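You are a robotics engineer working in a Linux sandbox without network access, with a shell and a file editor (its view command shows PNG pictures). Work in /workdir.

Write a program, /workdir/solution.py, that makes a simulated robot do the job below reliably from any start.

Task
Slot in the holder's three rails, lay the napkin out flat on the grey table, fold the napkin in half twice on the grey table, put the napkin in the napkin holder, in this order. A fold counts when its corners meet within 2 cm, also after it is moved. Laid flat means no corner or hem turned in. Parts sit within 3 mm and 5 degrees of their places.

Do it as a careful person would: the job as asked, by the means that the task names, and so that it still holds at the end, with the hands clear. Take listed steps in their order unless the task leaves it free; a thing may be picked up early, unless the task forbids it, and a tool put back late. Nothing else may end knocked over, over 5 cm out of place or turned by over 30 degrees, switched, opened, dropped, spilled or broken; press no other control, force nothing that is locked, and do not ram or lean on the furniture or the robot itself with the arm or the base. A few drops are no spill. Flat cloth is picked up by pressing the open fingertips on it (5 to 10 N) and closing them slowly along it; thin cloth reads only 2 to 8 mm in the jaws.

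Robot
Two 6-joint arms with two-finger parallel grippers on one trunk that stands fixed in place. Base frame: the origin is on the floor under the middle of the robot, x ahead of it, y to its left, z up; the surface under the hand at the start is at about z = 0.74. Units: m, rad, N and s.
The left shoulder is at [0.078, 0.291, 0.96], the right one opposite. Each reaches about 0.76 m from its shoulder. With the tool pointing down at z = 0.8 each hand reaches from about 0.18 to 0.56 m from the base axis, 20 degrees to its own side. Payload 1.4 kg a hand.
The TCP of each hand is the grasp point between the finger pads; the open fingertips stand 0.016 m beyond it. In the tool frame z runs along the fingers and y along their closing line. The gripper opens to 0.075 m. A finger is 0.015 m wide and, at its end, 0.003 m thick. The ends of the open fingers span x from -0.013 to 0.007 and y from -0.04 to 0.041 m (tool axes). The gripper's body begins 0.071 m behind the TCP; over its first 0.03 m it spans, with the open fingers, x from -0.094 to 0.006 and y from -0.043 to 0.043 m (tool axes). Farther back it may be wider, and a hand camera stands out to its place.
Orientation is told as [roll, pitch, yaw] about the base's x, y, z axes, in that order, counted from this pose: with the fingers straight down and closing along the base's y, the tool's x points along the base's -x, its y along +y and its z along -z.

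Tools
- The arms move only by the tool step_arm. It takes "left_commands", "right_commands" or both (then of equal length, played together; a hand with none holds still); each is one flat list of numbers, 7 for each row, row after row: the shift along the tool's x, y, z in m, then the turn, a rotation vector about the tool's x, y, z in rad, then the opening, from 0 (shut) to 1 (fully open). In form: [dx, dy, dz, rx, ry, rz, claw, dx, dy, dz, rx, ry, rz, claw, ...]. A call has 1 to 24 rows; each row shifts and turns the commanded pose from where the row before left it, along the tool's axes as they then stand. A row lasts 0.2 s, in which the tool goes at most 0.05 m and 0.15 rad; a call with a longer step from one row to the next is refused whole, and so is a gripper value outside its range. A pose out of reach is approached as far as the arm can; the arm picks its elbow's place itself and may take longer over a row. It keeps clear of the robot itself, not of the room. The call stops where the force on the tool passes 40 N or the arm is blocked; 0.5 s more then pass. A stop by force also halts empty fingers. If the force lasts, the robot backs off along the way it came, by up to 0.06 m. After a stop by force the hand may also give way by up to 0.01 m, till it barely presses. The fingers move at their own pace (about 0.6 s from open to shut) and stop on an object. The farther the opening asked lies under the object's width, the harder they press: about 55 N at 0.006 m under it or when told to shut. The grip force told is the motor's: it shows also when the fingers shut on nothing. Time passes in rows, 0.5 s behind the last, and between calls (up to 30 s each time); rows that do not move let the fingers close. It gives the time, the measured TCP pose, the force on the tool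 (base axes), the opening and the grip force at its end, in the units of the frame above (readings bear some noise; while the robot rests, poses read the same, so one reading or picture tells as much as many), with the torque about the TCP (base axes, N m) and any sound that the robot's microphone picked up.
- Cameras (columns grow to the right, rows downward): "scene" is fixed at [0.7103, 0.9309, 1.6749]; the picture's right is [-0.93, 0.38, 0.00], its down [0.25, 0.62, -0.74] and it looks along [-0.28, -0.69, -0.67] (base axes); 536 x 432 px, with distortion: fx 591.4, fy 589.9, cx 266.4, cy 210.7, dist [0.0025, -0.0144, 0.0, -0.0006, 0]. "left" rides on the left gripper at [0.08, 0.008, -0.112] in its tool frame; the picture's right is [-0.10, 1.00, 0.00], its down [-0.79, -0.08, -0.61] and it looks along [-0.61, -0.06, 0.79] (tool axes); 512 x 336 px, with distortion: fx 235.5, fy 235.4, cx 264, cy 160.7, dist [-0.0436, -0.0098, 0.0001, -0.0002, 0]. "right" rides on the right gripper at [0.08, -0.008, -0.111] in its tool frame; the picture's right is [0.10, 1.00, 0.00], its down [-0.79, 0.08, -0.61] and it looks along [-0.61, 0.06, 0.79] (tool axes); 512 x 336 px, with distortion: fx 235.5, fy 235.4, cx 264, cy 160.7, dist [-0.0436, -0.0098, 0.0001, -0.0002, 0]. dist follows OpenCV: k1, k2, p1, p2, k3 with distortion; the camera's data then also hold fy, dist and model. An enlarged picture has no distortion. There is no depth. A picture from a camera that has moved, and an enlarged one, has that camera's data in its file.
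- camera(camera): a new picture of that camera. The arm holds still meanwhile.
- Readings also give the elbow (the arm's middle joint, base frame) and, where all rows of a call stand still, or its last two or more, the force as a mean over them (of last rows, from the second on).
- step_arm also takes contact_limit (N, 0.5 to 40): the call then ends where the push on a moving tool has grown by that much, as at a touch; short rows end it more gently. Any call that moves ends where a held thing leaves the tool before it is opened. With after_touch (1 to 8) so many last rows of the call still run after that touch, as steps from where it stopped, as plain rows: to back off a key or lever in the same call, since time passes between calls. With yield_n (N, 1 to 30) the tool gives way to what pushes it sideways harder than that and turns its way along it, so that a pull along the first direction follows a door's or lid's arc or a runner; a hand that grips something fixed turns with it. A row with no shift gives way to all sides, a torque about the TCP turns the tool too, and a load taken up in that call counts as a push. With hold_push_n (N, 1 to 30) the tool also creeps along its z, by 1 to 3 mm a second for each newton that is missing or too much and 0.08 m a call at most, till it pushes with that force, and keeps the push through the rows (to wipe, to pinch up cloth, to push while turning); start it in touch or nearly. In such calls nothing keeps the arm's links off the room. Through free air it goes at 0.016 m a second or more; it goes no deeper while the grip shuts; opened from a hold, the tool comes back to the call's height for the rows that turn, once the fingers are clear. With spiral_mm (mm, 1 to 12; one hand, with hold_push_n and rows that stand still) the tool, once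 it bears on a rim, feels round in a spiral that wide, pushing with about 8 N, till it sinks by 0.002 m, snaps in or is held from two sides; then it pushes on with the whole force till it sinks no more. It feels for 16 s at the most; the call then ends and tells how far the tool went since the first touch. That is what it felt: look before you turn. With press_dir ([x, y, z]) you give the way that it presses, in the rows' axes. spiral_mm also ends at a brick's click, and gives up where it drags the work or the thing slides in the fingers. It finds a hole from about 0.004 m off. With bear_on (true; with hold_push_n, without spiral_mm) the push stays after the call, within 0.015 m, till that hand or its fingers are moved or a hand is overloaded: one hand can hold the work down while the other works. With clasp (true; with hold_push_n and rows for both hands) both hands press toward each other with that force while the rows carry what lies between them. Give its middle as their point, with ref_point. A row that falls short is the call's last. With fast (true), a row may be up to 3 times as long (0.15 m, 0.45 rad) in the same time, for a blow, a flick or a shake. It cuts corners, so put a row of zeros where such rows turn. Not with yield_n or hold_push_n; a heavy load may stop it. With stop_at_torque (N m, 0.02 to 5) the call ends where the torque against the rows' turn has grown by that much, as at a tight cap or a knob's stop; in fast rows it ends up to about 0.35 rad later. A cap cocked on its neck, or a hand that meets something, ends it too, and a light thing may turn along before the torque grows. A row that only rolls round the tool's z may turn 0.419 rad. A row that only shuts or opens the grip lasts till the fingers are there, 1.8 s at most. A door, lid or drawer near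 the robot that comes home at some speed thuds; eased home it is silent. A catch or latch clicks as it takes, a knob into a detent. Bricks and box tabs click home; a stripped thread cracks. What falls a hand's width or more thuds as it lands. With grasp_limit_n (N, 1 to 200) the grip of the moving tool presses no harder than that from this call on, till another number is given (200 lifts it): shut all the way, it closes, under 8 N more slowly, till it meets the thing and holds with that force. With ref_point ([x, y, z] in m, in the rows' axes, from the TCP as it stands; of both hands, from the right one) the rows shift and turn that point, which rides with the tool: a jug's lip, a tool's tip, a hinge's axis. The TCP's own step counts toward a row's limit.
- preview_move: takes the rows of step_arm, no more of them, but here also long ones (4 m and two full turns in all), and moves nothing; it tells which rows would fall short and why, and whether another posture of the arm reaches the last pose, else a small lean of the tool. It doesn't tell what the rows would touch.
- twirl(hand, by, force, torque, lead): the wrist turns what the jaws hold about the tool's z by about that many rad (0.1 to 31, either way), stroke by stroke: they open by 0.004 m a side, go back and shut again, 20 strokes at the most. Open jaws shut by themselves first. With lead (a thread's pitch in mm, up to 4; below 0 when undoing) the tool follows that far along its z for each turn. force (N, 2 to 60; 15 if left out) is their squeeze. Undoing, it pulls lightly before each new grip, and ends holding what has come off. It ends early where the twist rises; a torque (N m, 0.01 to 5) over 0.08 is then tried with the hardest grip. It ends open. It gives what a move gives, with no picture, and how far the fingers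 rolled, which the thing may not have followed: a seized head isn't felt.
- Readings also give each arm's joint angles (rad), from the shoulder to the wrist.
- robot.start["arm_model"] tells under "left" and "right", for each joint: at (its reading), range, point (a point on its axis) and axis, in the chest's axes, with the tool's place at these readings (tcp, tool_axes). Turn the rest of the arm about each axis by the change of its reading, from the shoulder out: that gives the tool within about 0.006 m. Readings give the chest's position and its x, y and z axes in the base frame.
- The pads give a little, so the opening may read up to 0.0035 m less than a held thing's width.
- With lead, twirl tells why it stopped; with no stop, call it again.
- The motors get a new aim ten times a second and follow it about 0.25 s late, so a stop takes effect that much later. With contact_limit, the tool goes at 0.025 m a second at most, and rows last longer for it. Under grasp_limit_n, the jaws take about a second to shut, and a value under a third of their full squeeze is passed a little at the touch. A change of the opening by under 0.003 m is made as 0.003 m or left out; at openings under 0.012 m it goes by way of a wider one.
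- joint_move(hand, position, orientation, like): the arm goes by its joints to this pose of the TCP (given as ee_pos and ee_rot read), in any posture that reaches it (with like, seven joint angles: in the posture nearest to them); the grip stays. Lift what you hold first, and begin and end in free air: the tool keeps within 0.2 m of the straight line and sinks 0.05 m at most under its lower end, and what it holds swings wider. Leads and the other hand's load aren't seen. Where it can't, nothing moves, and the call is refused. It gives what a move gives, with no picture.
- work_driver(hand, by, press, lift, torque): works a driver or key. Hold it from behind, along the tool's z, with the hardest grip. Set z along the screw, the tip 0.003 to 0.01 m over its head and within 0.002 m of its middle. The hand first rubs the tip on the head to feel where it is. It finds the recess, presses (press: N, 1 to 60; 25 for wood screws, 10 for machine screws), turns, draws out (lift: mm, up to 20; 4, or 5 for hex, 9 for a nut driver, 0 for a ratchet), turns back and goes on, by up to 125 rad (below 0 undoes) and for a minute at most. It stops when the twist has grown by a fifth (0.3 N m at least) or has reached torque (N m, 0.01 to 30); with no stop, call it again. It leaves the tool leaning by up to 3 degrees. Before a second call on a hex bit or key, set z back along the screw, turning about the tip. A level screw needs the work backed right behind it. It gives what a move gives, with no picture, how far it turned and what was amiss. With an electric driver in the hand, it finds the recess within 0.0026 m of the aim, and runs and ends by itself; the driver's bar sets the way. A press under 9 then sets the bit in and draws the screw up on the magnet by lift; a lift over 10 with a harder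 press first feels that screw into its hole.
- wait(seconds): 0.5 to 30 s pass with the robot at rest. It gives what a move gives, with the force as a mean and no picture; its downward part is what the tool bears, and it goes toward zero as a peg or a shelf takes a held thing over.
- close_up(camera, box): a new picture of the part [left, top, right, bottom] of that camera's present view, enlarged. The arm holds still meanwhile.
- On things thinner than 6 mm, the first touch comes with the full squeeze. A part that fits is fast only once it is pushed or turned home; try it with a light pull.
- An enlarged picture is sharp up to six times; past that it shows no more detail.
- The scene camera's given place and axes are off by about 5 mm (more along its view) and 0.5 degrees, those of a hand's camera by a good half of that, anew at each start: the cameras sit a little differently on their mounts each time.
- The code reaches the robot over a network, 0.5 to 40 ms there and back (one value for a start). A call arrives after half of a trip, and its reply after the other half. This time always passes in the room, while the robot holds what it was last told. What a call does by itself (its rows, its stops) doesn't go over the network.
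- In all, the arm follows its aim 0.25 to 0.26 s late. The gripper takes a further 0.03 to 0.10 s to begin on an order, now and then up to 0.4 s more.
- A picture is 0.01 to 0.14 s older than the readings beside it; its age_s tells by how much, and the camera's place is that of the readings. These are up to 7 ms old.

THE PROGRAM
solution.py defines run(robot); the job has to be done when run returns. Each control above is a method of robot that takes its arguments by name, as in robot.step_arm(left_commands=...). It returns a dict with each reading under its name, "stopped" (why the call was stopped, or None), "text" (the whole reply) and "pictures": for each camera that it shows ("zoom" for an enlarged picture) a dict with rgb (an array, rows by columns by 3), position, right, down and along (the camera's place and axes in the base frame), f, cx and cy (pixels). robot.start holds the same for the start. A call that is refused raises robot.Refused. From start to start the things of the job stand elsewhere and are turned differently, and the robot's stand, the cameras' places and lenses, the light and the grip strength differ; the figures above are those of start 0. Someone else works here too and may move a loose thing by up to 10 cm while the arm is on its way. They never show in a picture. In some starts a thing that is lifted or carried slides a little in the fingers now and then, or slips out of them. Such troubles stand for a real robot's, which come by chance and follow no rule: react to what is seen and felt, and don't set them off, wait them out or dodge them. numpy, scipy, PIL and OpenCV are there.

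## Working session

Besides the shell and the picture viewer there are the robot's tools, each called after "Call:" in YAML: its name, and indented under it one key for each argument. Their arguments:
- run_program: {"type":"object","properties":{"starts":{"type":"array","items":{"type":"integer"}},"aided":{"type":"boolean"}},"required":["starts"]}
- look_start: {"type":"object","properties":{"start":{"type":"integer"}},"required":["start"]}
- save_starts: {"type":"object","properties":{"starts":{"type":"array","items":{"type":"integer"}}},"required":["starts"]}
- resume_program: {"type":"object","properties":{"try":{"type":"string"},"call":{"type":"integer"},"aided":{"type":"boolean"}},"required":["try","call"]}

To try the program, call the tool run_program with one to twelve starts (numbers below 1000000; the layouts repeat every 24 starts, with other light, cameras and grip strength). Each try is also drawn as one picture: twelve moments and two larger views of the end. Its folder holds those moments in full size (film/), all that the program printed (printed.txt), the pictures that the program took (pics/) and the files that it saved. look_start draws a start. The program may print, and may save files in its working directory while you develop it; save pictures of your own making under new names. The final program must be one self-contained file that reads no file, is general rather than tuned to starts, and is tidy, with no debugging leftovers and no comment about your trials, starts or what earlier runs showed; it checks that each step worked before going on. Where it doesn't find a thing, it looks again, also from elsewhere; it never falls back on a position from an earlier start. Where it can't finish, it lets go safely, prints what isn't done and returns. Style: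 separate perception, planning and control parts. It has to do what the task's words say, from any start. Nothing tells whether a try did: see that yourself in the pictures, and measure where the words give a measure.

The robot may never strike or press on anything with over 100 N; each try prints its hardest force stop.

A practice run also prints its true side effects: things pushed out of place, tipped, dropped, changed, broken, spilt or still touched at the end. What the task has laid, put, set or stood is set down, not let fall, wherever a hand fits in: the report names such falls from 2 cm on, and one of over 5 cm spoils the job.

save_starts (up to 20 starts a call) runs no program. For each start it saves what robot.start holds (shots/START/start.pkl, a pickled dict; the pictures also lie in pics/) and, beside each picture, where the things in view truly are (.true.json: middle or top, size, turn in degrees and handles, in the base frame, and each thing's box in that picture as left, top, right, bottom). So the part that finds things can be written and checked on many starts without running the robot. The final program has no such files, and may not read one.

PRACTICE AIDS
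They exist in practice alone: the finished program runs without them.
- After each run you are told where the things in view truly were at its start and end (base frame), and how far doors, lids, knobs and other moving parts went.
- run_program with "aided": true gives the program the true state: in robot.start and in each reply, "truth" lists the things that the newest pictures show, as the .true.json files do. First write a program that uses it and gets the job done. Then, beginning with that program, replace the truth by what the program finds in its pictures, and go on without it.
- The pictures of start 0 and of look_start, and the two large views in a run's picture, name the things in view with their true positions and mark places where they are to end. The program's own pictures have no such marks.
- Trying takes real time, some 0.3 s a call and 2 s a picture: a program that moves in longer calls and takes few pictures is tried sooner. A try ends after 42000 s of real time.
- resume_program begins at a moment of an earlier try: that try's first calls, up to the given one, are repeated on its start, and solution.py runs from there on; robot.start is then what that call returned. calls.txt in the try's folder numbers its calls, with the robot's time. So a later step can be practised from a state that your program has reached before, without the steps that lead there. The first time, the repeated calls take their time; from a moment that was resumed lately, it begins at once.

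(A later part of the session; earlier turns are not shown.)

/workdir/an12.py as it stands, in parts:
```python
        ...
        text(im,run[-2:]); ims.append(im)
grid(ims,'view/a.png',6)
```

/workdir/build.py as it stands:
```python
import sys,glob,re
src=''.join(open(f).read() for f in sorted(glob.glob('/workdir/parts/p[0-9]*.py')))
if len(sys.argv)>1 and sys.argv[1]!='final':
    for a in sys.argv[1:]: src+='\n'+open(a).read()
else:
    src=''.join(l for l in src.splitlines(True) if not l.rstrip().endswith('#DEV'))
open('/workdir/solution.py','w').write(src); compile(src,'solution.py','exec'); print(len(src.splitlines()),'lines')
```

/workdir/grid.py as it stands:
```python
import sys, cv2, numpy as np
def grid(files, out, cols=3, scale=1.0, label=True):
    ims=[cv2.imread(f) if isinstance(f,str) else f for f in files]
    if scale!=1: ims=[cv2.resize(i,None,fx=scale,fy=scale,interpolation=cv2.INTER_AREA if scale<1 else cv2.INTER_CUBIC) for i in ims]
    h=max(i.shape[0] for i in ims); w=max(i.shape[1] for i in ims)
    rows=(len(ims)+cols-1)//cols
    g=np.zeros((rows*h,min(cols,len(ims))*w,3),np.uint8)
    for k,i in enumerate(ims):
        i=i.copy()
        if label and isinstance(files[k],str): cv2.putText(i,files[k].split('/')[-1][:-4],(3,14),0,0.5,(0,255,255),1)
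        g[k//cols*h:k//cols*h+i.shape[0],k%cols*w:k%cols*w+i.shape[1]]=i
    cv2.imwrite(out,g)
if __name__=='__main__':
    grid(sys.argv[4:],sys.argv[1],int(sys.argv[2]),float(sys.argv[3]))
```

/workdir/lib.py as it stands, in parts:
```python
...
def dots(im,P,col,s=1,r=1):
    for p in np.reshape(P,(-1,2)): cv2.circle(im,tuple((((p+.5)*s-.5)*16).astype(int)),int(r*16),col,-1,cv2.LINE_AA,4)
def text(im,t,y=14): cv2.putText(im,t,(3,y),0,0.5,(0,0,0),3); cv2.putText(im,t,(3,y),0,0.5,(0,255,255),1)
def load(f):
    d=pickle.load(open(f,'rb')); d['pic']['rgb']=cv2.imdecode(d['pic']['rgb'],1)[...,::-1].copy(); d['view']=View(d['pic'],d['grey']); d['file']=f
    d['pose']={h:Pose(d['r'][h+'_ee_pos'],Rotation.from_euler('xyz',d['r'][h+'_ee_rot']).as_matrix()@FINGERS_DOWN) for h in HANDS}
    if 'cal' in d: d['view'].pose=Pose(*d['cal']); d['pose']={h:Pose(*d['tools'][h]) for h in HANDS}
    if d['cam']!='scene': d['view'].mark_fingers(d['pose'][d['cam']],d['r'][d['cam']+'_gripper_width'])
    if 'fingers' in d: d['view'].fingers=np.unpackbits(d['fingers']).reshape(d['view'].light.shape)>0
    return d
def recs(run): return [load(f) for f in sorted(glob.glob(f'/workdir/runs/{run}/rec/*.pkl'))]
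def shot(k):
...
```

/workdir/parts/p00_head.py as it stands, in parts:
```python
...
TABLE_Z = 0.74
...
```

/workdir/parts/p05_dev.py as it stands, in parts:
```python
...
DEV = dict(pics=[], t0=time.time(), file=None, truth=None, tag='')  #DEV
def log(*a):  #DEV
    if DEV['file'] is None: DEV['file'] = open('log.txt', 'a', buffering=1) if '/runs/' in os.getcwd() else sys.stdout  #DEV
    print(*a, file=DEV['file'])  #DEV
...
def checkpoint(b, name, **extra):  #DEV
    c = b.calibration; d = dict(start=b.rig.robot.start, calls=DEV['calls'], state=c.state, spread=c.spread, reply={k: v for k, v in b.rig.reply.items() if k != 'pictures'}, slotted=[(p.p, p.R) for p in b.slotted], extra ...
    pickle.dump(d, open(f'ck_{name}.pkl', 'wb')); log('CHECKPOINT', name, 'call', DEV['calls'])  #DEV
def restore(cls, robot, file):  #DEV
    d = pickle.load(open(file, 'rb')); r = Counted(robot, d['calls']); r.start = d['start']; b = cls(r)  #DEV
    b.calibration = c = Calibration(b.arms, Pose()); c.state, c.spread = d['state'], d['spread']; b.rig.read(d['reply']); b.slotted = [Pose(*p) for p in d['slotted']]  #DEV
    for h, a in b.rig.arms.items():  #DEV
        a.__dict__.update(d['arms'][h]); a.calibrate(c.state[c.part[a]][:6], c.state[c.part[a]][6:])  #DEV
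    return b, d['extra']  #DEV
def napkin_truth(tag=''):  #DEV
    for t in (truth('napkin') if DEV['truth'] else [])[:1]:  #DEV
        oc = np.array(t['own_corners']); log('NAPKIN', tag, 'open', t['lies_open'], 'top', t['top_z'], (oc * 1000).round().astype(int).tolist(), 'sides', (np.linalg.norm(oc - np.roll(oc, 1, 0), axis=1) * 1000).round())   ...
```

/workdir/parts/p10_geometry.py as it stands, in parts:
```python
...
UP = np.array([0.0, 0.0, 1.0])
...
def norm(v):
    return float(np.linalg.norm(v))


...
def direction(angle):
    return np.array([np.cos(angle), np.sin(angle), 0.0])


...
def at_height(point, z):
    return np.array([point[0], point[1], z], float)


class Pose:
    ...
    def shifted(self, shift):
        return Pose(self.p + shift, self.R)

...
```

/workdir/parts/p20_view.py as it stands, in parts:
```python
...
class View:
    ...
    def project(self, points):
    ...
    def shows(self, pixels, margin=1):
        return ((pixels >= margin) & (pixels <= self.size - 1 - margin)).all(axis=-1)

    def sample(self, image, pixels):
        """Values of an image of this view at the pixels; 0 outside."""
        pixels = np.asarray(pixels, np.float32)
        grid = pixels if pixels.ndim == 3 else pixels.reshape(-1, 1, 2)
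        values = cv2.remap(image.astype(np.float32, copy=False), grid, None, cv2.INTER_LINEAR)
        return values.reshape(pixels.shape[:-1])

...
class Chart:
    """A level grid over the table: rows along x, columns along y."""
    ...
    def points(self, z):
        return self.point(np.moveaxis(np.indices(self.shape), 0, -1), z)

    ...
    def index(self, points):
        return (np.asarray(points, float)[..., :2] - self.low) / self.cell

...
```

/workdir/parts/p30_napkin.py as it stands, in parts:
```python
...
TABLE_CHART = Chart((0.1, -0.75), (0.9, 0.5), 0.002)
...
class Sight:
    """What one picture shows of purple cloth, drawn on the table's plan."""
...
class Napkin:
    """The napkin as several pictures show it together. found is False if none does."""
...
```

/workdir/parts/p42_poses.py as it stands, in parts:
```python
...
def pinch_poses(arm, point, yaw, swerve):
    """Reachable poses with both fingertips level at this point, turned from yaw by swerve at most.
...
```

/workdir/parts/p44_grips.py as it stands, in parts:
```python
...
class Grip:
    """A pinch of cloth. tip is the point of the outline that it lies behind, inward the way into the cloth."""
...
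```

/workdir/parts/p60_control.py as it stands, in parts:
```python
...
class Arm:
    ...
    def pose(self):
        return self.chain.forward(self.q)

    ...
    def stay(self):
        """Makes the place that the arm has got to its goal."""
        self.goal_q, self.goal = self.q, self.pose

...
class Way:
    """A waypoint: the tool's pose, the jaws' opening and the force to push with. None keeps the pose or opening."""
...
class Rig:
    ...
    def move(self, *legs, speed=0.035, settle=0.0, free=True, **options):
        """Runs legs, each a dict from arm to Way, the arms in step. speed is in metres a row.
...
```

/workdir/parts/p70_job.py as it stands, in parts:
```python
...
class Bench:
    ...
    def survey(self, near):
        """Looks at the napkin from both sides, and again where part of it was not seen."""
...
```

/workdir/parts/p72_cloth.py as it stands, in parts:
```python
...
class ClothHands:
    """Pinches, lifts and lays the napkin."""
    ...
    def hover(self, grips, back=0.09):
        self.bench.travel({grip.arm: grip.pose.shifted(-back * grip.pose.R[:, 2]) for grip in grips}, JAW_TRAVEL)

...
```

```bash
cd /workdir; for k in 24 30 31 34 41 44; do echo "== $k"; grep -E "NAPKIN|GRIPS|TAKE|no grips|widths|SHORT|TEXT|UNREACH|re-aim" runs/012_start$k/log.txt | sed 's/np.float64//g; s/array//g; s/\[\[.*\]\] sides/sides/' | cut -c1-170 | uniq | head -40; done
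```

```text
== 24
NAPKIN round 0 area 0.0376 open 0.37 top 0.79 sides [147.  85. 128. 212.]
GRIPS [(([ 0.318, -0.142,  0.741]), 3.2, (0.5)), (([ 0.541, -0.207,  0.741]), 1.2, (0.0))]
    TEXT stops so far: 1
    TEXT stopped in row 21 (left hand): the arm was blocked (arm near the other arm); the commanded pose is now the measured one
SHORT [('left', (0.03413250222936319, 0.02618164148578332))]
  re-aim left [ 1.149  -2.1229  0.    ] 3.2 -> 3.8
    TEXT stops so far: 1
  widths [0.0014, 0.0]
    TEXT stops so far: 1
  widths [0.0018]
    TEXT stops so far: 1
NAPKIN hang span 0.287 away False open 0.22 top 1.097 sides [285. 250. 219. 285.]
    TEXT stops so far: 1
NAPKIN round 1 area 0.0777 open 0.73 top 0.772 sides [306. 280. 216. 288.]
GRIPS [(([ 0.58 , -0.009,  0.741]), 1.4, (1.08)), (([ 0.441, -0.254,  0.741]), 1.1, (0.0))]
    TEXT stops so far: 1
  re-aim left [7.7075 3.1133 0.    ] 1.4 -> 1.6
  re-aim right [-3.4775  4.4191  0.    ] 1.1 -> 0.8
    TEXT stops so far: 1
  widths [0.0, 0.0]
    TEXT stops so far: 1
  widths [0.0018, 0.0007]
    TEXT stops so far: 1
NAPKIN hang span 0.269 away True open 0.12 top 1.117 sides [278. 300. 312. 295.]
    TEXT stops so far: 1
NAPKIN round 2 area 0.0985 open 0.89 top 0.758 sides [294. 325. 274. 304.]
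GRIPS [(([0.33 , 0.099, 0.741]), 1.7, (0.0)), (([ 0.357, -0.251,  0.741]), 2.3, (0.0))]
    TEXT stops so far: 1
  re-aim left [ 4.5203 -9.2272  0.    ] 1.7 -> 5.1
    TEXT stops so far: 1
  widths [0.0, 0.0018]
    TEXT stops so far: 1
  widths [0.0014]
    TEXT stops so far: 1
NAPKIN hang span 0.279 away False open 0.13 top 1.132 sides [285. 268. 219. 260.]
    TEXT stops so far: 1
NAPKIN round 3 area 0.0804 open 0.73 top 0.773 sides [180. 307. 301. 252.]
== 30
NAPKIN round 0 area 0.0335 open 0.32 top 0.804 sides [146.  77. 118. 239.]
GRIPS [(([ 0.34 , -0.157,  0.741]), 1.6, (0.66)), (([ 0.44 , -0.372,  0.741]), 1.1, (0.0))]
  re-aim left [-1.4509 -3.5681  0.    ] 1.6 -> 1.4
  re-aim right [-4.5367  3.5664  0.    ] 1.1 -> 1.2
  widths [0.0, 0.0018]
  widths [0.0]
  widths [0.0018]
UNREACHED left [ 0.5591 -0.1434  1.0422] (0.04259383349385581, 0.10034380866599123)
UNREACHED left [ 0.5818 -0.1392  1.0588] (0.016449649283205428, 1.498983076366684e-05)
UNREACHED left [ 0.6046 -0.135   1.0755] (0.08236431550669329, 0.19434509046902496)
UNREACHED left [ 0.6206 -0.132   1.0871] (0.14598209467782494, 0.31122699206696125)
UNREACHED left [ 0.6274 -0.1307  1.0921] (0.22532185514921987, 0.5234044847716156)
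SHORT [('left', (0.030509292041149993, 0.08987244950616693))]
UNREACHED left [ 0.596  -0.1014  0.9628] (0.002035149115108883, 0.004716654802914678)
UNREACHED left [ 0.5994 -0.1033  0.9772] (0.013835133561521568, 0.03202775818682895)
UNREACHED left [ 0.6029 -0.1052  0.9916] (0.02660069852042894, 0.06152638242816984)
UNREACHED left [ 0.6064 -0.1071  1.0059] (0.03995925965407527, 0.09235973563245654)
UNREACHED left [ 0.6099 -0.109   1.0203] (0.053755642377925614, 0.12417184802776725)
UNREACHED left [ 0.6134 -0.1108  1.0346] (0.09731899303137265, 0.22323849479606828)
UNREACHED left [ 0.6168 -0.1127  1.049 ] (0.12039319450000546, 0.27243504968106635)
UNREACHED left [ 0.6203 -0.1146  1.0634] (0.155930512892265, 0.3572048877202232)
UNREACHED left [ 0.6238 -0.1165  1.0777] (0.053153587094615144, 0.12321613832349416)
UNREACHED left [ 0.6262 -0.1178  1.0878] (0.05069999133114953, 0.1163249470176733)
UNREACHED left [ 0.6273 -0.1184  1.0921] (0.2190179001323869, 0.5006462158935997)
    TEXT left hand out of reach, approached as far as the arm can: row 18 (row 18: the arm is stretched; short by 0.011 m and 0.017 rad)
UNREACHED left [ 0.61   -0.0979  1.0072] (0.000494838514139821, 0.0011264660216604658)
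UNREACHED left [ 0.6128 -0.0993  1.0213] (0.016319821899556563, 0.03715881999042479)
UNREACHED left [ 0.6157 -0.1006  1.0355] (0.031693339463424404, 0.07216924400621869)
UNREACHED left [ 0.6186 -0.102   1.0496] (0.04681432894066911, 0.1066030784277981)
UNREACHED left [ 0.6214 -0.1033  1.0638] (0.05787098315256195, 0.13191343710224646)
UNREACHED left [ 0.6243 -0.1047  1.0779] (0.012829303047117553, 0.017516145086591335)
UNREACHED left [ 0.6263 -0.1056  1.0878] (0.015270951985699542, 0.0207455166150148)
UNREACHED left [ 0.6272 -0.106   1.0921] (0.022242568387971017, 2.7389475434743164e-05)
UNREACHED left [ 0.6184 -0.0934  1.0946] (0.00169561093457526, 0.0037680496390166056)
UNREACHED left [ 0.6245 -0.0936  1.0928] (0.03829704508344133, 0.0858347543538975)
UNREACHED left [ 0.6271 -0.0937  1.0921] (0.04999211166220057, 0.11239216846277889)
NAPKIN hang span 0.257 away False open 0.14 top 1.208 sides [226. 241. 289. 304.]
SHORT [('left', (0.07011710619481848, 0.29109983421880814))]
NAPKIN round 1 area 0.0602 open 0.56 top 0.783 sides [107. 211. 283. 315.]
GRIPS [(([ 0.417, -0.052,  0.741]), 1.7, (0.33)), (([ 0.51 , -0.279,  0.741]), 1.1, (0.0))]
== 31
NAPKIN round 0 area 0.0407 open 0.34 top 0.8 sides [155.  82. 145. 220.]
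GRIPS [(([ 0.395, -0.072,  0.741]), 1.9, (0.33)), (([ 0.293, -0.284,  0.741]), 1.6, (0.0))]
  re-aim left [-2.6309  0.5867  0.    ] 1.9 -> 2.0
  re-aim right [6.8611 5.3305 0.    ] 1.6 -> 0.9
    TEXT right hand out of reach, approached as far as the arm can: row 1 (row 1: the arm would meet the other arm; short by 0.009 m and 0.035 rad)
    TEXT right hand out of reach, approached as far as the arm can: row 1 (row 1: the arm would meet the other arm; short by 0.003 m and 0.017 rad)
    TEXT left hand out of reach, approached as far as the arm can: row 1 (row 1: the arm would meet the other arm; short by 0.015 m and 0.017 rad)
    TEXT left hand out of reach, approached as far as the arm can: row 2 (row 2: the arm would meet the other arm; short by 0.011 m and 0.017 rad)
    TEXT right hand out of reach, approached as far as the arm can: row 2 (row 2: the arm would meet the other arm; short by 0.014 m and 0.017 rad)
  widths [0.0, 0.0018]
    TEXT left hand out of reach, approached as far as the arm can: row 1 (row 1: the arm would meet the other arm; short by 0.038 m and 0.035 rad)
SHORT [('left', (0.0384926025330355, 0.028205357169366913))]
    TEXT left hand out of reach, approached as far as the arm can: row 1 (row 1: the arm would meet the other arm; short by 0.025 m and 0.035 rad)
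    TEXT left hand out of reach, approached as far as the arm can: row 1 (row 1: the arm would meet the other arm; short by 0.021 m and 0.035 rad)
    TEXT left hand out of reach, approached as far as the arm can: row 1 (row 1: the arm would meet the other arm; short by 0.018 m and 0.017 rad)
    TEXT left hand out of reach, approached as far as the arm can: row 1 (row 1: the arm would meet the other arm; short by 0.027 m and 0.035 rad)
  widths [0.0]
    TEXT left hand out of reach, approached as far as the arm can: row 1 (row 1: the arm would meet the other arm; short by 0.039 m and 0.017 rad)
SHORT [('left', (0.046195922949041075, 0.03343059874373238))]
    TEXT left hand out of reach, approached as far as the arm can: row 1 (row 1: the arm would meet the other arm; short by 0.032 m and 0.017 rad)
    TEXT left hand out of reach, approached as far as the arm can: row 1 (row 1: the arm would meet the other arm; short by 0.02 m and 0.035 rad)
SHORT [('left', (0.09064932913340337, 0.06501914467176512))]
    TEXT left hand out of reach, approached as far as the arm can: row 2 (row 2: the arm would meet the other arm; short by 0.015 m and 0.017 rad)
  widths [0.0]
TAKE FAILED
UNREACHED left [ 0.3949 -0.0802  0.9136] (0.012513088029902768, 0.04106650033748314)
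    TEXT left hand out of reach, approached as far as the arm can: row 5 (row 5: joint 4 at its end (1 is at the shoulder); short by 0.003 m and 0.0 rad)
SHORT [('left', (0.093333642199774, 0.21400929118562714)), ('right', (0.04058682849587525, 0.016513182691471746))]
UNREACHED left [ 0.3957 -0.0807  0.9725] (0.01173975681508342, 0.038606188474502146)
NAPKIN round 1 area 0.0384 open 0.35 top 0.791 sides [162.  80. 163. 246.]
GRIPS [(([ 0.252, -0.059,  0.741]), 1.9, (0.0)), (([ 0.476, -0.162,  0.741]), 3.2, (0.0))]
    TEXT stops so far: 1
    TEXT stopped in row 16 (left hand): the arm was blocked (arm near the other arm); the commanded pose is now the measured one
SHORT [('left', (0.05455553066803336, 0.09636955491572737)), ('right', (0.09729233600217231, 0.6071614452107179))]
    TEXT left hand out of reach, approached as far as the arm can: row 2 (row 2: the arm would meet the other arm; short by 0.009 m and 0.0 rad)
    TEXT stops so far: 1
SHORT [('left', (0.09579817727700651, 0.08600843130720144)), ('right', (0.1175311422263618, 0.4673358387942271))]
    TEXT stops so far: 1
  widths [0.0, 0.0015]
    TEXT stops so far: 1
== 34
NAPKIN round 0 area 0.0329 open 0.33 top 0.794 sides [161.  72. 124. 151.]
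GRIPS [(([ 0.417, -0.147,  0.741]), 1.5, (0.82)), (([ 0.293, -0.282,  0.741]), 2.2, (0.0))]
  re-aim left [-10.6461  -4.0445   0.    ] 1.5 -> 2.8
TAKE FAILED
NAPKIN round 1 area 0.0320 open 0.33 top 0.794 sides [161.  72. 124. 151.]
GRIPS [(([ 0.413, -0.149,  0.741]), 2.1, (0.82)), (([ 0.346, -0.338,  0.741]), 2.8, (0.0))]
  re-aim left [-6.4157 -1.2922  0.    ] 2.1 -> 2.5
  widths [0.0016, 0.0018]
UNREACHED right [ 0.4057 -0.2906  0.9388] (0.0015000245088525545, 0.034124126012118824)
UNREACHED right [ 0.4174 -0.288   0.9474] (0.006915507603461624, 0.15732078760802537)
UNREACHED right [ 0.4292 -0.2854  0.9559] (0.012514427540318165, 0.28468993469484427)
UNREACHED right [ 0.441  -0.2828  0.9645] (0.018321476335489823, 0.4167933763360454)
UNREACHED right [ 0.4527 -0.2802  0.973 ] (0.024353734273358612, 0.5540196515138617)
UNREACHED right [ 0.4645 -0.2777  0.9816] (0.030617541055195634, 0.6965127167868799)
UNREACHED right [ 0.4763 -0.2751  0.9902] (0.037105696282428095, 0.8441078104027082)
UNREACHED right [ 0.488  -0.2725  0.9987] (0.04379527453877404, 0.9962851226697392)
UNREACHED right [ 0.4998 -0.2699  1.0073] (0.05064666733676741, 1.1521405983651911)
UNREACHED right [ 0.5116 -0.2673  1.0158] (0.05760679241033267, 1.3104665310866164)
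UNREACHED right [ 0.5233 -0.2648  1.0244] (0.0646139285016624, 1.4698581835405147)
UNREACHED right [ 0.5351 -0.2622  1.033 ] (0.07160508147631454, 1.6288820824125056)
UNREACHED right [ 0.5468 -0.2596  1.0415] (0.07852463129874299, 1.7862695272614382)
UNREACHED right [ 0.5586 -0.257   1.0501] (0.08532882877875606, 1.941023324852017)
UNREACHED right [ 0.5704 -0.2544  1.0586] (0.09198988667387697, 2.092508731445139)
UNREACHED right [ 0.5821 -0.2519  1.0672] (0.09849615691399798, 2.2404588655946647)
UNREACHED right [ 0.5939 -0.2493  1.0757] (0.10485062403912539, 2.3849415168642136)
UNREACHED right [ 0.6057 -0.2467  1.0843] (0.11106862761103169, 2.5263108492062094)
UNREACHED right [ 0.6174 -0.2441  1.0929] (0.11717601429432531, 2.6651810144310617)
UNREACHED right [ 0.6257 -0.2423  1.0989] (0.12144616414572348, 2.762416094968855)
UNREACHED right [ 0.6292 -0.2415  1.1014] (0.12330266017187884, 2.804640703751008)
UNREACHED right [ 0.5458 -0.2076  1.0231] (0.003815766363627609, 0.086796639975653)
UNREACHED right [ 0.5485 -0.2091  1.0256] (0.007631872248264309, 0.17360100826276062)
UNREACHED right [ 0.5512 -0.2106  1.0281] (0.011448269496688424, 0.2604120102241637)
UNREACHED right [ 0.5539 -0.2121  1.0307] (0.015264911713604114, 0.34722859194977235)
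UNREACHED right [ 0.5566 -0.2136  1.0332] (0.019081754172754928, 0.4340497373504952)
UNREACHED right [ 0.5592 -0.215   1.0357] (0.02289875585770325, 0.5208745020846294)
UNREACHED right [ 0.5619 -0.2165  1.0383] (0.02671592936257279, 0.6077027036048749)
UNREACHED right [ 0.5646 -0.218   1.0408] (0.03053315257174025, 0.6945326374008332)
UNREACHED right [ 0.5673 -0.2195  1.0433] (0.03435045307063446, 0.7813638259603672)
UNREACHED right [ 0.57   -0.221   1.0458] (0.038167864518405654, 0.8681958606218017)
UNREACHED right [ 0.5727 -0.2225  1.0484] (0.04198519596964694, 0.9550275720770501)
== 41
NAPKIN round 0 area 0.0360 open 0.35 top 0.795 sides [147.  82. 132. 250.]
GRIPS [(([ 0.247, -0.17 ,  0.741]), 1.0, (0.5)), (([ 0.462, -0.29 ,  0.741]), 0.9, (0.0))]
  re-aim left [5.364  7.3317 0.    ] 1.0 -> 0.7
  re-aim right [-6.765   1.7262  0.    ] 0.9 -> 1.0
    TEXT left hand out of reach, approached as far as the arm can: row 1 (row 1: the arm would meet the robot's body; short by 0.005 m and 0.017 rad)
    TEXT left hand out of reach, approached as far as the arm can: row 1 (row 1: the arm would meet the other arm; short by 0.012 m and 0.017 rad)
    TEXT left hand out of reach, approached as far as the arm can: row 1 (row 1: the arm would meet the robot's body; short by 0.008 m and 0.017 rad)
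SHORT [('left', (0.02938003152840143, 0.014306370276799743))]
  widths [0.0, 0.0]
    TEXT left hand out of reach, approached as far as the arm can: row 1 (row 1: the arm would meet the robot's body; short by 0.007 m and 0.035 rad)
    TEXT left hand out of reach, approached as far as the arm can: row 1 (row 1: the arm would meet the robot's body; short by 0.003 m and 0.017 rad)
    TEXT left hand out of reach, approached as far as the arm can: row 1 (row 1: the arm would meet the robot's body; short by 0.015 m and 0.017 rad)
SHORT [('left', (0.04049136556172619, 0.043494914192261584))]
  widths [0.0, 0.0]
    TEXT left hand out of reach, approached as far as the arm can: row 1 (row 1: the arm would meet the other arm; short by 0.004 m and 0.0 rad)
    TEXT right hand out of reach, approached as far as the arm can: row 1 (row 1: the arm would meet the other arm; short by 0.012 m and 0.017 rad)
SHORT [('right', (0.024331866543923022, 0.0205774592651136))]
    TEXT stops so far: 1
    TEXT stopped in row 2 (left hand): the arm was blocked (hand on the other arm); the commanded pose is now the measured one
    TEXT left hand out of reach, approached as far as the arm can: row 5 (row 5: the arm would meet the other arm; short by 0.004 m and 0.0 rad)
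    TEXT stops so far: 1
  widths [0.0018, 0.0]
TAKE FAILED
UNREACHED left [ 0.2766 -0.1762  0.8448] (0.0007837018773946611, 0.00233429626389471)
UNREACHED left [ 0.2756 -0.1757  0.858 ] (0.02464385509465041, 0.07612257300216387)
UNREACHED left [ 0.2752 -0.1755  0.8636] (0.03481511603875559, 0.10942439763580267)
    TEXT stops so far: 2
    TEXT stopped in row 8 (left hand): the arm was blocked (arm near the other arm); the commanded pose is now the measured one
SHORT [('left', (0.029373186828898654, 0.12753025372953894))]
UNREACHED left [ 0.2769 -0.1808  0.8649] (0.04590111758977241, 0.1446046890666406)
    TEXT right hand out of reach, approached as far as the arm can: row 1 (row 1: the arm would meet the other arm; short by 0.01 m and 0.0 rad)
    TEXT stops so far: 2
SHORT [('left', (0.2165455059395549, 1.137164577803755)), ('right', (0.18364390956870313, 2.074682323993229))]
    TEXT stops so far: 2
NAPKIN round 1 area 0.0395 open 0.37 top 0.794 sides [147.  82. 153. 264.]
GRIPS [(([ 0.247, -0.15 ,  0.741]), 2.8, (0.33)), (([ 0.449, -0.312,  0.741]), 0.9, (0.0))]
    TEXT stops so far: 2
  re-aim left [ 2.4574 -0.1713  0.    ] 2.8 -> 1.7
  re-aim right [-3.5347  2.611   0.    ] 0.9 -> 0.8
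    TEXT stops so far: 2
== 44
NAPKIN round 0 area 0.0366 open 0.35 top 0.793 sides [163.  84. 169. 238.]
GRIPS [(([ 0.362, -0.112,  0.741]), 1.3, (0.5)), (([ 0.482, -0.327,  0.741]), 1.5, (0.0))]
  re-aim left [-0.1761 -5.0307  0.    ] 1.3 -> 1.2
  re-aim right [-5.214   1.8409  0.    ] 1.5 -> 2.9
  widths [0.0, 0.0017]
  widths [0.0]
  widths [0.0019]
UNREACHED left [ 0.6666 -0.022   1.0879] (0.03458657759805433, 0.07759403235482576)
UNREACHED left [ 0.6729 -0.0195  1.0922] (0.05017873482461036, 0.11254504154708238)
UNREACHED left [ 0.6728 -0.0072  1.0922] (0.002145297179062633, 0.004751218964203602)
NAPKIN hang span 0.233 away False open 0.11 top 1.106 sides [238. 256. 245. 249.]
NAPKIN round 1 area 0.0941 open 0.85 top 0.761 sides [320. 332. 317. 264.]
GRIPS [(([0.584, 0.073, 0.741]), 0.9, (1.22)), (([ 0.587, -0.26 ,  0.741]), 0.8, (0.33))]
  re-aim left [0.1105 4.3625 0.    ] 0.9 -> 1.5
  re-aim right [-4.6255  5.2338  0.    ] 0.8 -> 1.0
    TEXT stopped in row 4 (left hand): the held thing left the tool; the commanded pose is now the measured one
  widths [0.0, 0.0]
  widths [0.0019, 0.0]
  widths [0.0]
TAKE FAILED
NAPKIN round 2 area 0.0976 open 0.88 top 0.764 sides [322. 313. 321. 289.]
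GRIPS [(([0.591, 0.056, 0.741]), 2.1, (1.48)), (([ 0.619, -0.234,  0.741]), 0.9, (0.5))]
  re-aim right [-5.6288  4.7004  0.    ] 0.9 -> 1.4
  widths [0.0017, 0.0]
  widths [0.0]
  widths [0.0015]
NAPKIN hang span 0.264 away True open 0.12 top 1.104 sides [279. 272. 195. 279.]
UNREACHED right [ 0.595  -0.2345  0.8664] (0.050045674492984644, 0.15607813343459873)
NAPKIN round 3 area 0.0780 open 0.71 top 0.774 sides [300. 269. 251. 255.]
```

```bash
cd /workdir; cat > plan.py <<'E'
# python3 plan.py runglob tagprefix [cols] : top-down mosaics of the surveys
from lib import *
import itertools
ims=[]; cols=int(sys.argv[3]) if len(sys.argv)>3 else 4; cell=float(sys.argv[4]) if len(sys.argv)>4 else .0015
for run in sorted(sum([glob.glob('runs/'+g) for g in sys.argv[1].split(',')],[])):
    R=[]
    for f in sorted(glob.glob(run+'/rec/*.pkl')):
        d=pickle.load(open(f,'rb'))
        if d['cam']!='scene' and any(d['tag'].startswith(t) for t in sys.argv[2].split(',')): R.append((int(f[-7:-4]),d['tag'],f))
    groups=[]
    for n,t,f in R:
        if groups and groups[-1][-1][1]==t and n-groups[-1][-1][0]<=1: groups[-1].append((n,t,f))
        else: groups.append([(n,t,f)])
    for g in groups:
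        D=[load(f) for _,_,f in g]; S=[Sight(d['view']) for d in D]; ko=np.zeros(TABLE_CHART.shape,bool); n=Napkin(S)
        c=n.centre if n.found else np.array([.42,-.1,0]); ch=Chart(c-.24,c+.24,cell); P=ch.points(TABLE_Z+.001)
        best=np.full(ch.shape,np.inf); im=np.zeros(ch.shape+(3,),np.uint8)
        for d in D:
            v=d['view']; px=v.project(P); dist=np.linalg.norm(P-v.pose.p,axis=-1); dist[~v.shows(px)|(v.sample(v.fingers,px)>0)|((P-v.pose.p)@v.pose.R[:,2]<.6*dist)]=np.inf
            m=dist<best; best[m]=dist[m]; im[m]=np.dstack([v.sample(v.rgb[...,k],px) for k in (2,1,0)])[m]
        im=np.clip(im*(150/max(np.median(im[np.isfinite(best)]),60)),0,255).astype(np.uint8)
        T=[t for d in D for t in (d['truth'] or []) if t['name']=='napkin']
        if T:
            for p in np.array(T[0]['own_corners']): dots(im,ch.index(p)[::-1],(0,255,0),1,2)
        im=im[::-1,::-1].copy(); text(im,f"{run.split('start')[-1]}:{g[0][0]} {g[0][1]} {T[0]['lies_open'] if T else ''}"); ims.append(im)
grid(ims,'view/a.png',cols); print(len(ims))
E
python3 plan.py '012_start*' survey 8 0.002
```

```text
24
```

View /workdir/view/a.png

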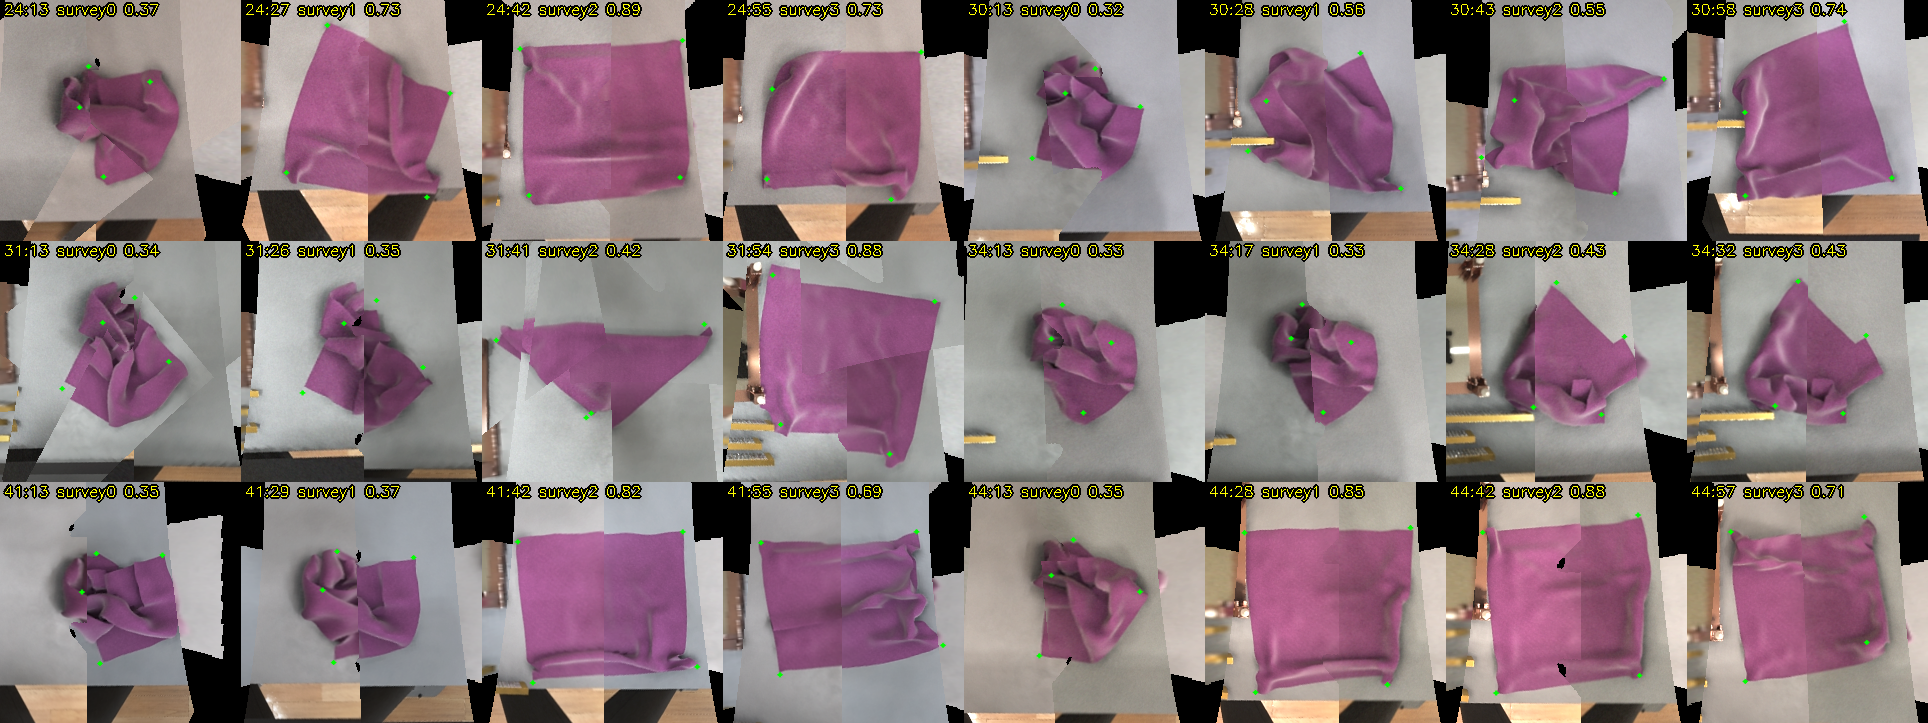

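```bash
cd /workdir; cat > pin.py <<'E'
from lib import *
ims=[]
for run in sorted(sum([glob.glob('runs/'+g) for g in sys.argv[1].split(',')],[])):
    last={}
    for f in sorted(glob.glob(run+'/rec/*.pkl')):
        d=pickle.load(open(f,'rb'))
        if d['tag']=='low': last[d['cam']]=d
        if d['tag']=='shut':
            im=np.hstack([cv2.imdecode(x['pic']['rgb'],1)[70:200,194:334] for x in (last[d['cam']],d)]); im=np.clip(im*(130/np.median(im)),0,255).astype(np.uint8)
            text(im,f"{run.split('start')[-1]}:{int(f[-7:-4])}{d['cam'][0]} w={d['r'][d['cam']+'_gripper_width']*1000:.1f}"); ims.append(im)
grid(ims[:49],'view/a.png',7); print(len(ims))
E
python3 pin.py '012_start24,012_start30,012_start44,012_start34'; grep -h -B4 -A5 "pressed" runs/012_start44/log.txt | grep -v pic | head -24 | cut -c1-230
```

```text
37
    t=55.4 real=98 l n=3 tip=[ 380.2 -139.5  749.3] miss=[ -4.    5.9 -17.3] rot=[ 1.5  1.  -0.3] lag=[ -8.  52.  19. -20.  12.   9.] F=[-0.4, -0.1, 7.4] w=0.0253 gf=0.1 
    t=55.4 real=98 r n=3 tip=[ 481.  -306.4  737. ] miss=[-1.7 -1.2 -5. ] rot=[-0.1  0.1 -0.8] lag=[  7.  28.  23. -31. -11.  -7.] F=[-2.6, -0.6, 5.1] w=0.0252 gf=0.2 
    t=56.5 real=102 l n=3 tip=[ 380.1 -140.2  749.4] miss=[ 0.1  0.7 -0.1] rot=[ 0.2 -0.1 -0.1] lag=[-8. 65. 40. 17. 14. 11.] F=[1.1, -2.2, 12.0] w=0.0253 gf=0.1 
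    t=56.5 real=102 r n=3 tip=[ 480.8 -305.1  736.5] miss=[ 0.2 -1.4  0.5] rot=[-0.2 -0.1 -0.2] lag=[  8.  54.  33. -22. -39. -16.] F=[-0.7, -1.6, 9.5] w=0.0252 gf=0.1 
  pressed left [ 3.9491 -6.6071  9.4407]
  pressed right [ 1.4877  2.5473 -3.514 ]
    t=58.1 real=110 l n=5 tip=[ 380.3 -140.8  749.1] miss=[-0.1  1.3  0.2] rot=[ 0.4 -0.  -0.4] lag=[-8. 66. 38. 22. 14.  6.] F=[0.4, -1.4, 11.8] w=0.0 gf=41.0 
    t=58.1 real=110 r n=5 tip=[ 482.6 -305.5  736.1] miss=[-1.6 -0.9  0.9] rot=[-0.   0.3 -0.5] lag=[  8.  55.  31. -13. -43. -11.] F=[-2.0, -0.9, 10.8] w=0.0072 gf=6.7 
    t=59.5 real=120 l n=4 tip=[ 381.  -137.4  765.9] miss=[-0.8 -2.1  3.4] rot=[-0.3 -0.4 -0.7] lag=[ -4. -35.  -9.   9.  12.   6.] F=[1.6, -2.1, -3.0] w=0.0 gf=41.1 
    t=59.5 real=120 r n=4 tip=[ 483.6 -305.2  756.9] miss=[-2.6 -1.3  0.1] rot=[-0.4  0.1 -0.4] lag=[ 10. -32.  -2.  11.  -6. -11.] F=[0.4, -0.7, -3.1] w=0.0017 gf=42.9 
--
    t=61.6 real=129 l n=1 tip=[ 381.3 -138.3  755.6] miss=[ 0.  -1.4 -0.6] rot=[-0.2 -0.   0.1] lag=[  9.  23. -24.  11.  11.  17.] F=[-4.1, 7.1, 0.6] w=0.033 gf=0.1 
    t=62.8 real=136 l n=3 tip=[ 385.7 -146.3  750.2] miss=[ -4.3   6.7 -18.2] rot=[ 1.6  1.1 -0.2] lag=[  7.  52.  20. -19.  10.  10.] F=[-0.4, 0.7, 6.1] w=0.033 gf=0.0 
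    t=64.0 real=142 l n=3 tip=[ 385.6 -146.4  749.8] miss=[0.1 0.1 0.4] rot=[ 0.1  0.  -0.2] lag=[ 8. 68. 34. 21. 10. 11.] F=[3.2, -4.4, 11.2] w=0.0329 gf=0.1 
  pressed left [ 4.2239 -6.7133  9.8011]
    t=65.7 real=153 l n=6 tip=[ 384.  -149.5  749.5] miss=[1.6 3.1 0.7] rot=[ 0.6  0.  -0.2] lag=[ 4. 69. 32. 32. 13.  4.] F=[1.1, -2.0, 10.5] w=0.0 gf=40.6 
    t=67.1 real=159 l n=4 tip=[ 383.2 -144.4  766.3] miss=[ 2.5 -1.9  3.9] rot=[-0.1 -0.5 -0.4] lag=[  8. -23. -34.  25.  14.   5.] F=[0.2, 0.3, -2.8] w=0.0 gf=40.1 
  widths [0.0]
    t=67.9 real=164 l n=1 tip=[ 388.3 -150.5  762.1] miss=[-1.8  4.6 -7.1] rot=[ 1.2  0.8 -0.1] lag=[ -4.  38. -26.  33.   2. -16.] F=[-4.3, 5.1, 1.4] w=0.0411 gf=0.1 
--
    t=70.2 real=173 l n=1 tip=[ 385.3 -144.2  752.8] miss=[ 1.2 -1.7  2.2] rot=[-0.3 -0.5 -0.3] lag=[  9. -27.  16. -21.   4.   9.] F=[4.2, -4.7, -0.3] w=0.0411 gf=0.0 
    t=71.5 real=178 l n=3 tip=[ 391.1 -152.4  750.5] miss=[ -4.6   6.6 -18.5] rot=[ 1.5  1.  -0.3] lag=[  8.  48.  28. -25.   2.   9.] F=[-0.2, 0.0, 6.8] w=0.0411 gf=0.1 
    t=72.6 real=182 l n=3 tip=[ 389.8 -152.8  749.4] miss=[1.2 0.4 1.1] rot=[-0.1 -0.1 -0. ] lag=[ 6. 65. 40. 15.  2. 11.] F=[-2.5, 4.6, 10.1] w=0.041 gf=0.2 
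  pressed left [ 3.359  -6.9718  9.4097]
```

View /workdir/view/a.png

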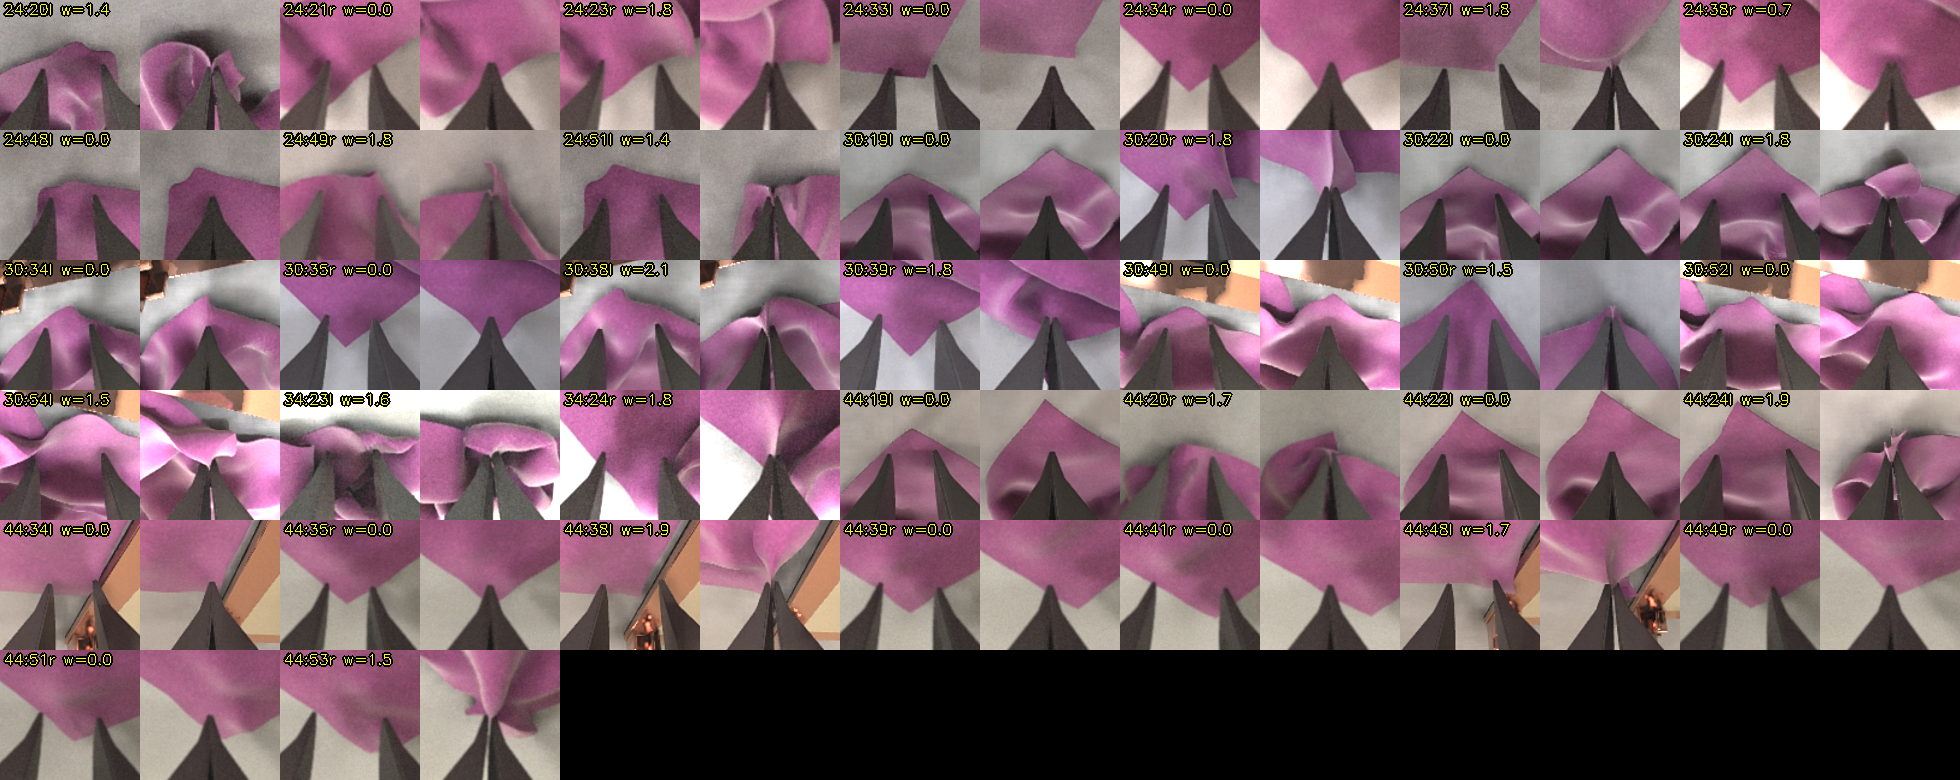

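```bash
cd /workdir; grep -h -E "CHECKPOINT|NAPKIN round" runs/012_start4[14]/log.txt | cut -c1-200
cat > exp.py <<'E'
def run(robot):
    DEV['limit']=1500
    b,ex=restore(Bench,robot,'/workdir/runs/012_start41/ck_r2.pkl'); rig=b.rig; h=ClothHands(b)
    rng=np.random.default_rng(1); c=ex['near']; first=True
    combos=[(o,f,s) for o in (.022,.030,.040,.052) for f in (4,8) for s in (.007,.0035)]*2
    for k in rng.permutation(len(combos)):
        o,f,s=combos[k]; gs=[]
        for arm in b.arms:
            p=at_height(c+[rng.uniform(-.02,.06),arm.side*rng.uniform(.115,.13),0],TABLE_Z); yaw=-arm.side*rng.uniform(.3,.9)
            g=Grip(arm,p,direction(yaw),opening=o); g.pose=next(pinch_poses(arm,p,yaw,0))[0]; gs.append(g)
        if first: h.hover(gs); first=False
        rig.move({g.arm:Way(g.pose.shifted(.025*UP),o) for g in gs},speed=.03)
        rig.move({g.arm:Way(g.pose.shifted(-.01*UP)) for g in gs},speed=.012,free=False)
        for g in gs: g.arm.stay()
        rig.move({g.arm:Way(push=(1-f)*UP) for g in gs},free=False)
        rig.move({g.arm:Way(opening=0.,push=-f*UP) for g in gs},*[{g.arm:Way(push=-f*m*UP) for g in gs} for m in (.95,1,.95)],speed=s,free=False)
        w0=[g.arm.width for g in gs]; F=[rig.reply[g.arm.name+'_wrist_force'][2] for g in gs]; st=rig.reply['stopped']
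        rig.move({g.arm:Way(g.arm.goal.shifted(.012*UP)) for g in gs},speed=.012)
        log('TEST',o,f,s,w0,[g.arm.width for g in gs],F,st)
        rig.move({g.arm:Way(g.arm.goal.shifted(-.006*UP),o+.01) for g in gs},{g.arm:Way(g.arm.goal.shifted(-.005*UP)) for g in gs},{g.arm:Way(g.arm.goal.shifted(.02*UP)) for g in gs},speed=.03)
    DEV['tag']='survey'; b.survey(c); napkin_truth()
E
python3 build.py exp.py
```

```text
NAPKIN round 0 area 0.0360 open 0.35 top 0.795 [[387, -126, 741], [464, -155, 742], [461, -287, 741], [244, -162, 741]] sides [147.  82. 132. 250.]
CHECKPOINT r0 call 28
NAPKIN round 1 area 0.0395 open 0.37 top 0.794 [[387, -126, 741], [464, -155, 742], [452, -308, 741], [242, -148, 741]] sides [147.  82. 153. 264.]
CHECKPOINT r1 call 75
NAPKIN round 2 area 0.0922 open 0.82 top 0.765 [[495, 98, 749], [515, -232, 741], [245, -261, 741], [213, 68, 741]] sides [284. 331. 272. 331.]
CHECKPOINT r2 call 115
NAPKIN round 3 area 0.0758 open 0.69 top 0.778 [[575, 87, 741], [597, -224, 741], [370, -277, 741], [311, 49, 742]] sides [267. 312. 233. 331.]
CHECKPOINT r3 call 151
NAPKIN round 0 area 0.0366 open 0.35 top 0.793 [[523, -132, 741], [594, -176, 741], [490, -309, 741], [362, -108, 741]] sides [163.  84. 169. 238.]
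CHECKPOINT r0 call 28
NAPKIN round 1 area 0.0941 open 0.85 top 0.761 [[582, 77, 741], [592, -255, 741], [278, -209, 741], [263, 55, 741]] sides [320. 332. 317. 264.]
CHECKPOINT r1 call 75
NAPKIN round 2 area 0.0976 open 0.88 top 0.764 [[588, 83, 753], [623, -228, 741], [302, -231, 741], [267, 56, 741]] sides [322. 313. 321. 289.]
CHECKPOINT r2 call 113
NAPKIN round 3 area 0.0780 open 0.71 top 0.774 [[633, 53, 742], [663, -214, 741], [412, -219, 741], [334, 24, 741]] sides [300. 269. 251. 255.]
CHECKPOINT r3 call 158
1267 lines
```

Call:
resume_program:
  try: "012_start41"
  call: 115
  aided: true

```text
start 41: the program did not end by itself; ended at 287 s after 77 calls; force stops 0; side effects: napkin is still touched; picture: runs/013_start41/film.png
truly, at the start (base frame, m): rhinestone rail middle [0.241, 0.255, 0.752], turned -90.0 degrees; rhinestone rail middle [0.327, 0.306, 0.752], turned -88.0 degrees; rhinestone rail middle [0.209, 0.189, 0.752], turned -92.0 degrees; napkin middle [0.368, -0.181, 0.756], its own corners [[0.387, -0.126, 0.741], [0.464, -0.155, 0.742], [0.461, -0.287, 0.741], [0.244, -0.162, 0.741]], 35% lying open; grey table top [0.545, -0.02, 0.74], turned -90.0 degrees; napkin holder top [0.49, 0.255, 0.748], turned -90.0 degrees; napkin holder middle [0.49, 0.255, 0.766], turned -90.0 degrees; little drawer middle [0.449, 0.465, 0.755], turned -90.0 degrees; little drawer middle [0.294, 0.505, 0.755], turned -90.0 degrees; chest top middle [0.455, 0.608, 0.755], turned -90.0 degrees; little drawer middle [0.294, 0.63, 0.755], turned -90.0 degrees
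truly, at the end (base frame, m): rhinestone rail middle [0.241, 0.255, 0.752], turned -90.0 degrees; rhinestone rail middle [0.327, 0.306, 0.752], turned -88.0 degrees; rhinestone rail middle [0.209, 0.189, 0.752], turned -92.0 degrees; napkin middle [0.356, -0.056, 0.743], its own corners [[0.469, 0.112, 0.741], [0.466, -0.219, 0.741], [0.191, -0.208, 0.74], [0.251, 0.12, 0.742]], 76% lying open; grey table top [0.545, -0.02, 0.74], turned -90.0 degrees; napkin holder top [0.49, 0.255, 0.748], turned -90.0 degrees; napkin holder middle [0.49, 0.255, 0.766], turned -90.0 degrees; red tape gun middle [0.399, -0.526, 0.769], turned 10.0 degrees; little drawer middle [0.449, 0.465, 0.755], turned -90.0 degrees
truly, parts that move: brown carton left wall turns from 90 (shut) to 0 (open) degrees: 2 at the start, 2 to 2 on the way, 2 at the end; brown carton left top flap turns from 90 (shut) to 0 (open) degrees: 0 at the start, 0 to 0 on the way, 0 at the end
Traceback (most recent call last):
  File "solution.py", line 1262, in run
    rig.move({g.arm:Way(opening=0.,push=-f*UP) for g in gs},*[{g.arm:Way(push=-f*m*UP) for g in gs} for m in (.95,1,.95)],speed=s,free=False)
    ~~~~~~~~^^^^^^^^^^^^^^^^^^^^^^^^^^^^^^^^^^^^^^^^^^^^^^^^^^^^^^^^^^^^^^^^^^^^^^^^^^^^^^^^^^^^^^^^^^^^^^^^^^^^^^^^^^^^^^^^^^^^^^^^^^^^^^^^^
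  File "solution.py", line 954, in move
    done = self.play(tracks, **options)
  File "solution.py", line 1022, in play
    trace(self, chunks)  #DEV
    ~~~~~^^^^^^^^^^^^^^
  File "solution.py", line 45, in trace
    watch()  #DEV
    ~~~~~^^
  File "solution.py", line 53, in watch
    if '/runs/' in os.getcwd() and time.time() - DEV['t0'] > DEV['limit']: raise KeyboardInterrupt('watchdog')  #DEV
                                                                           ^^^^^^^^^^^^^^^^^^^^^^^^^^^^^^^^^^^
KeyboardInterrupt: watchdog
```

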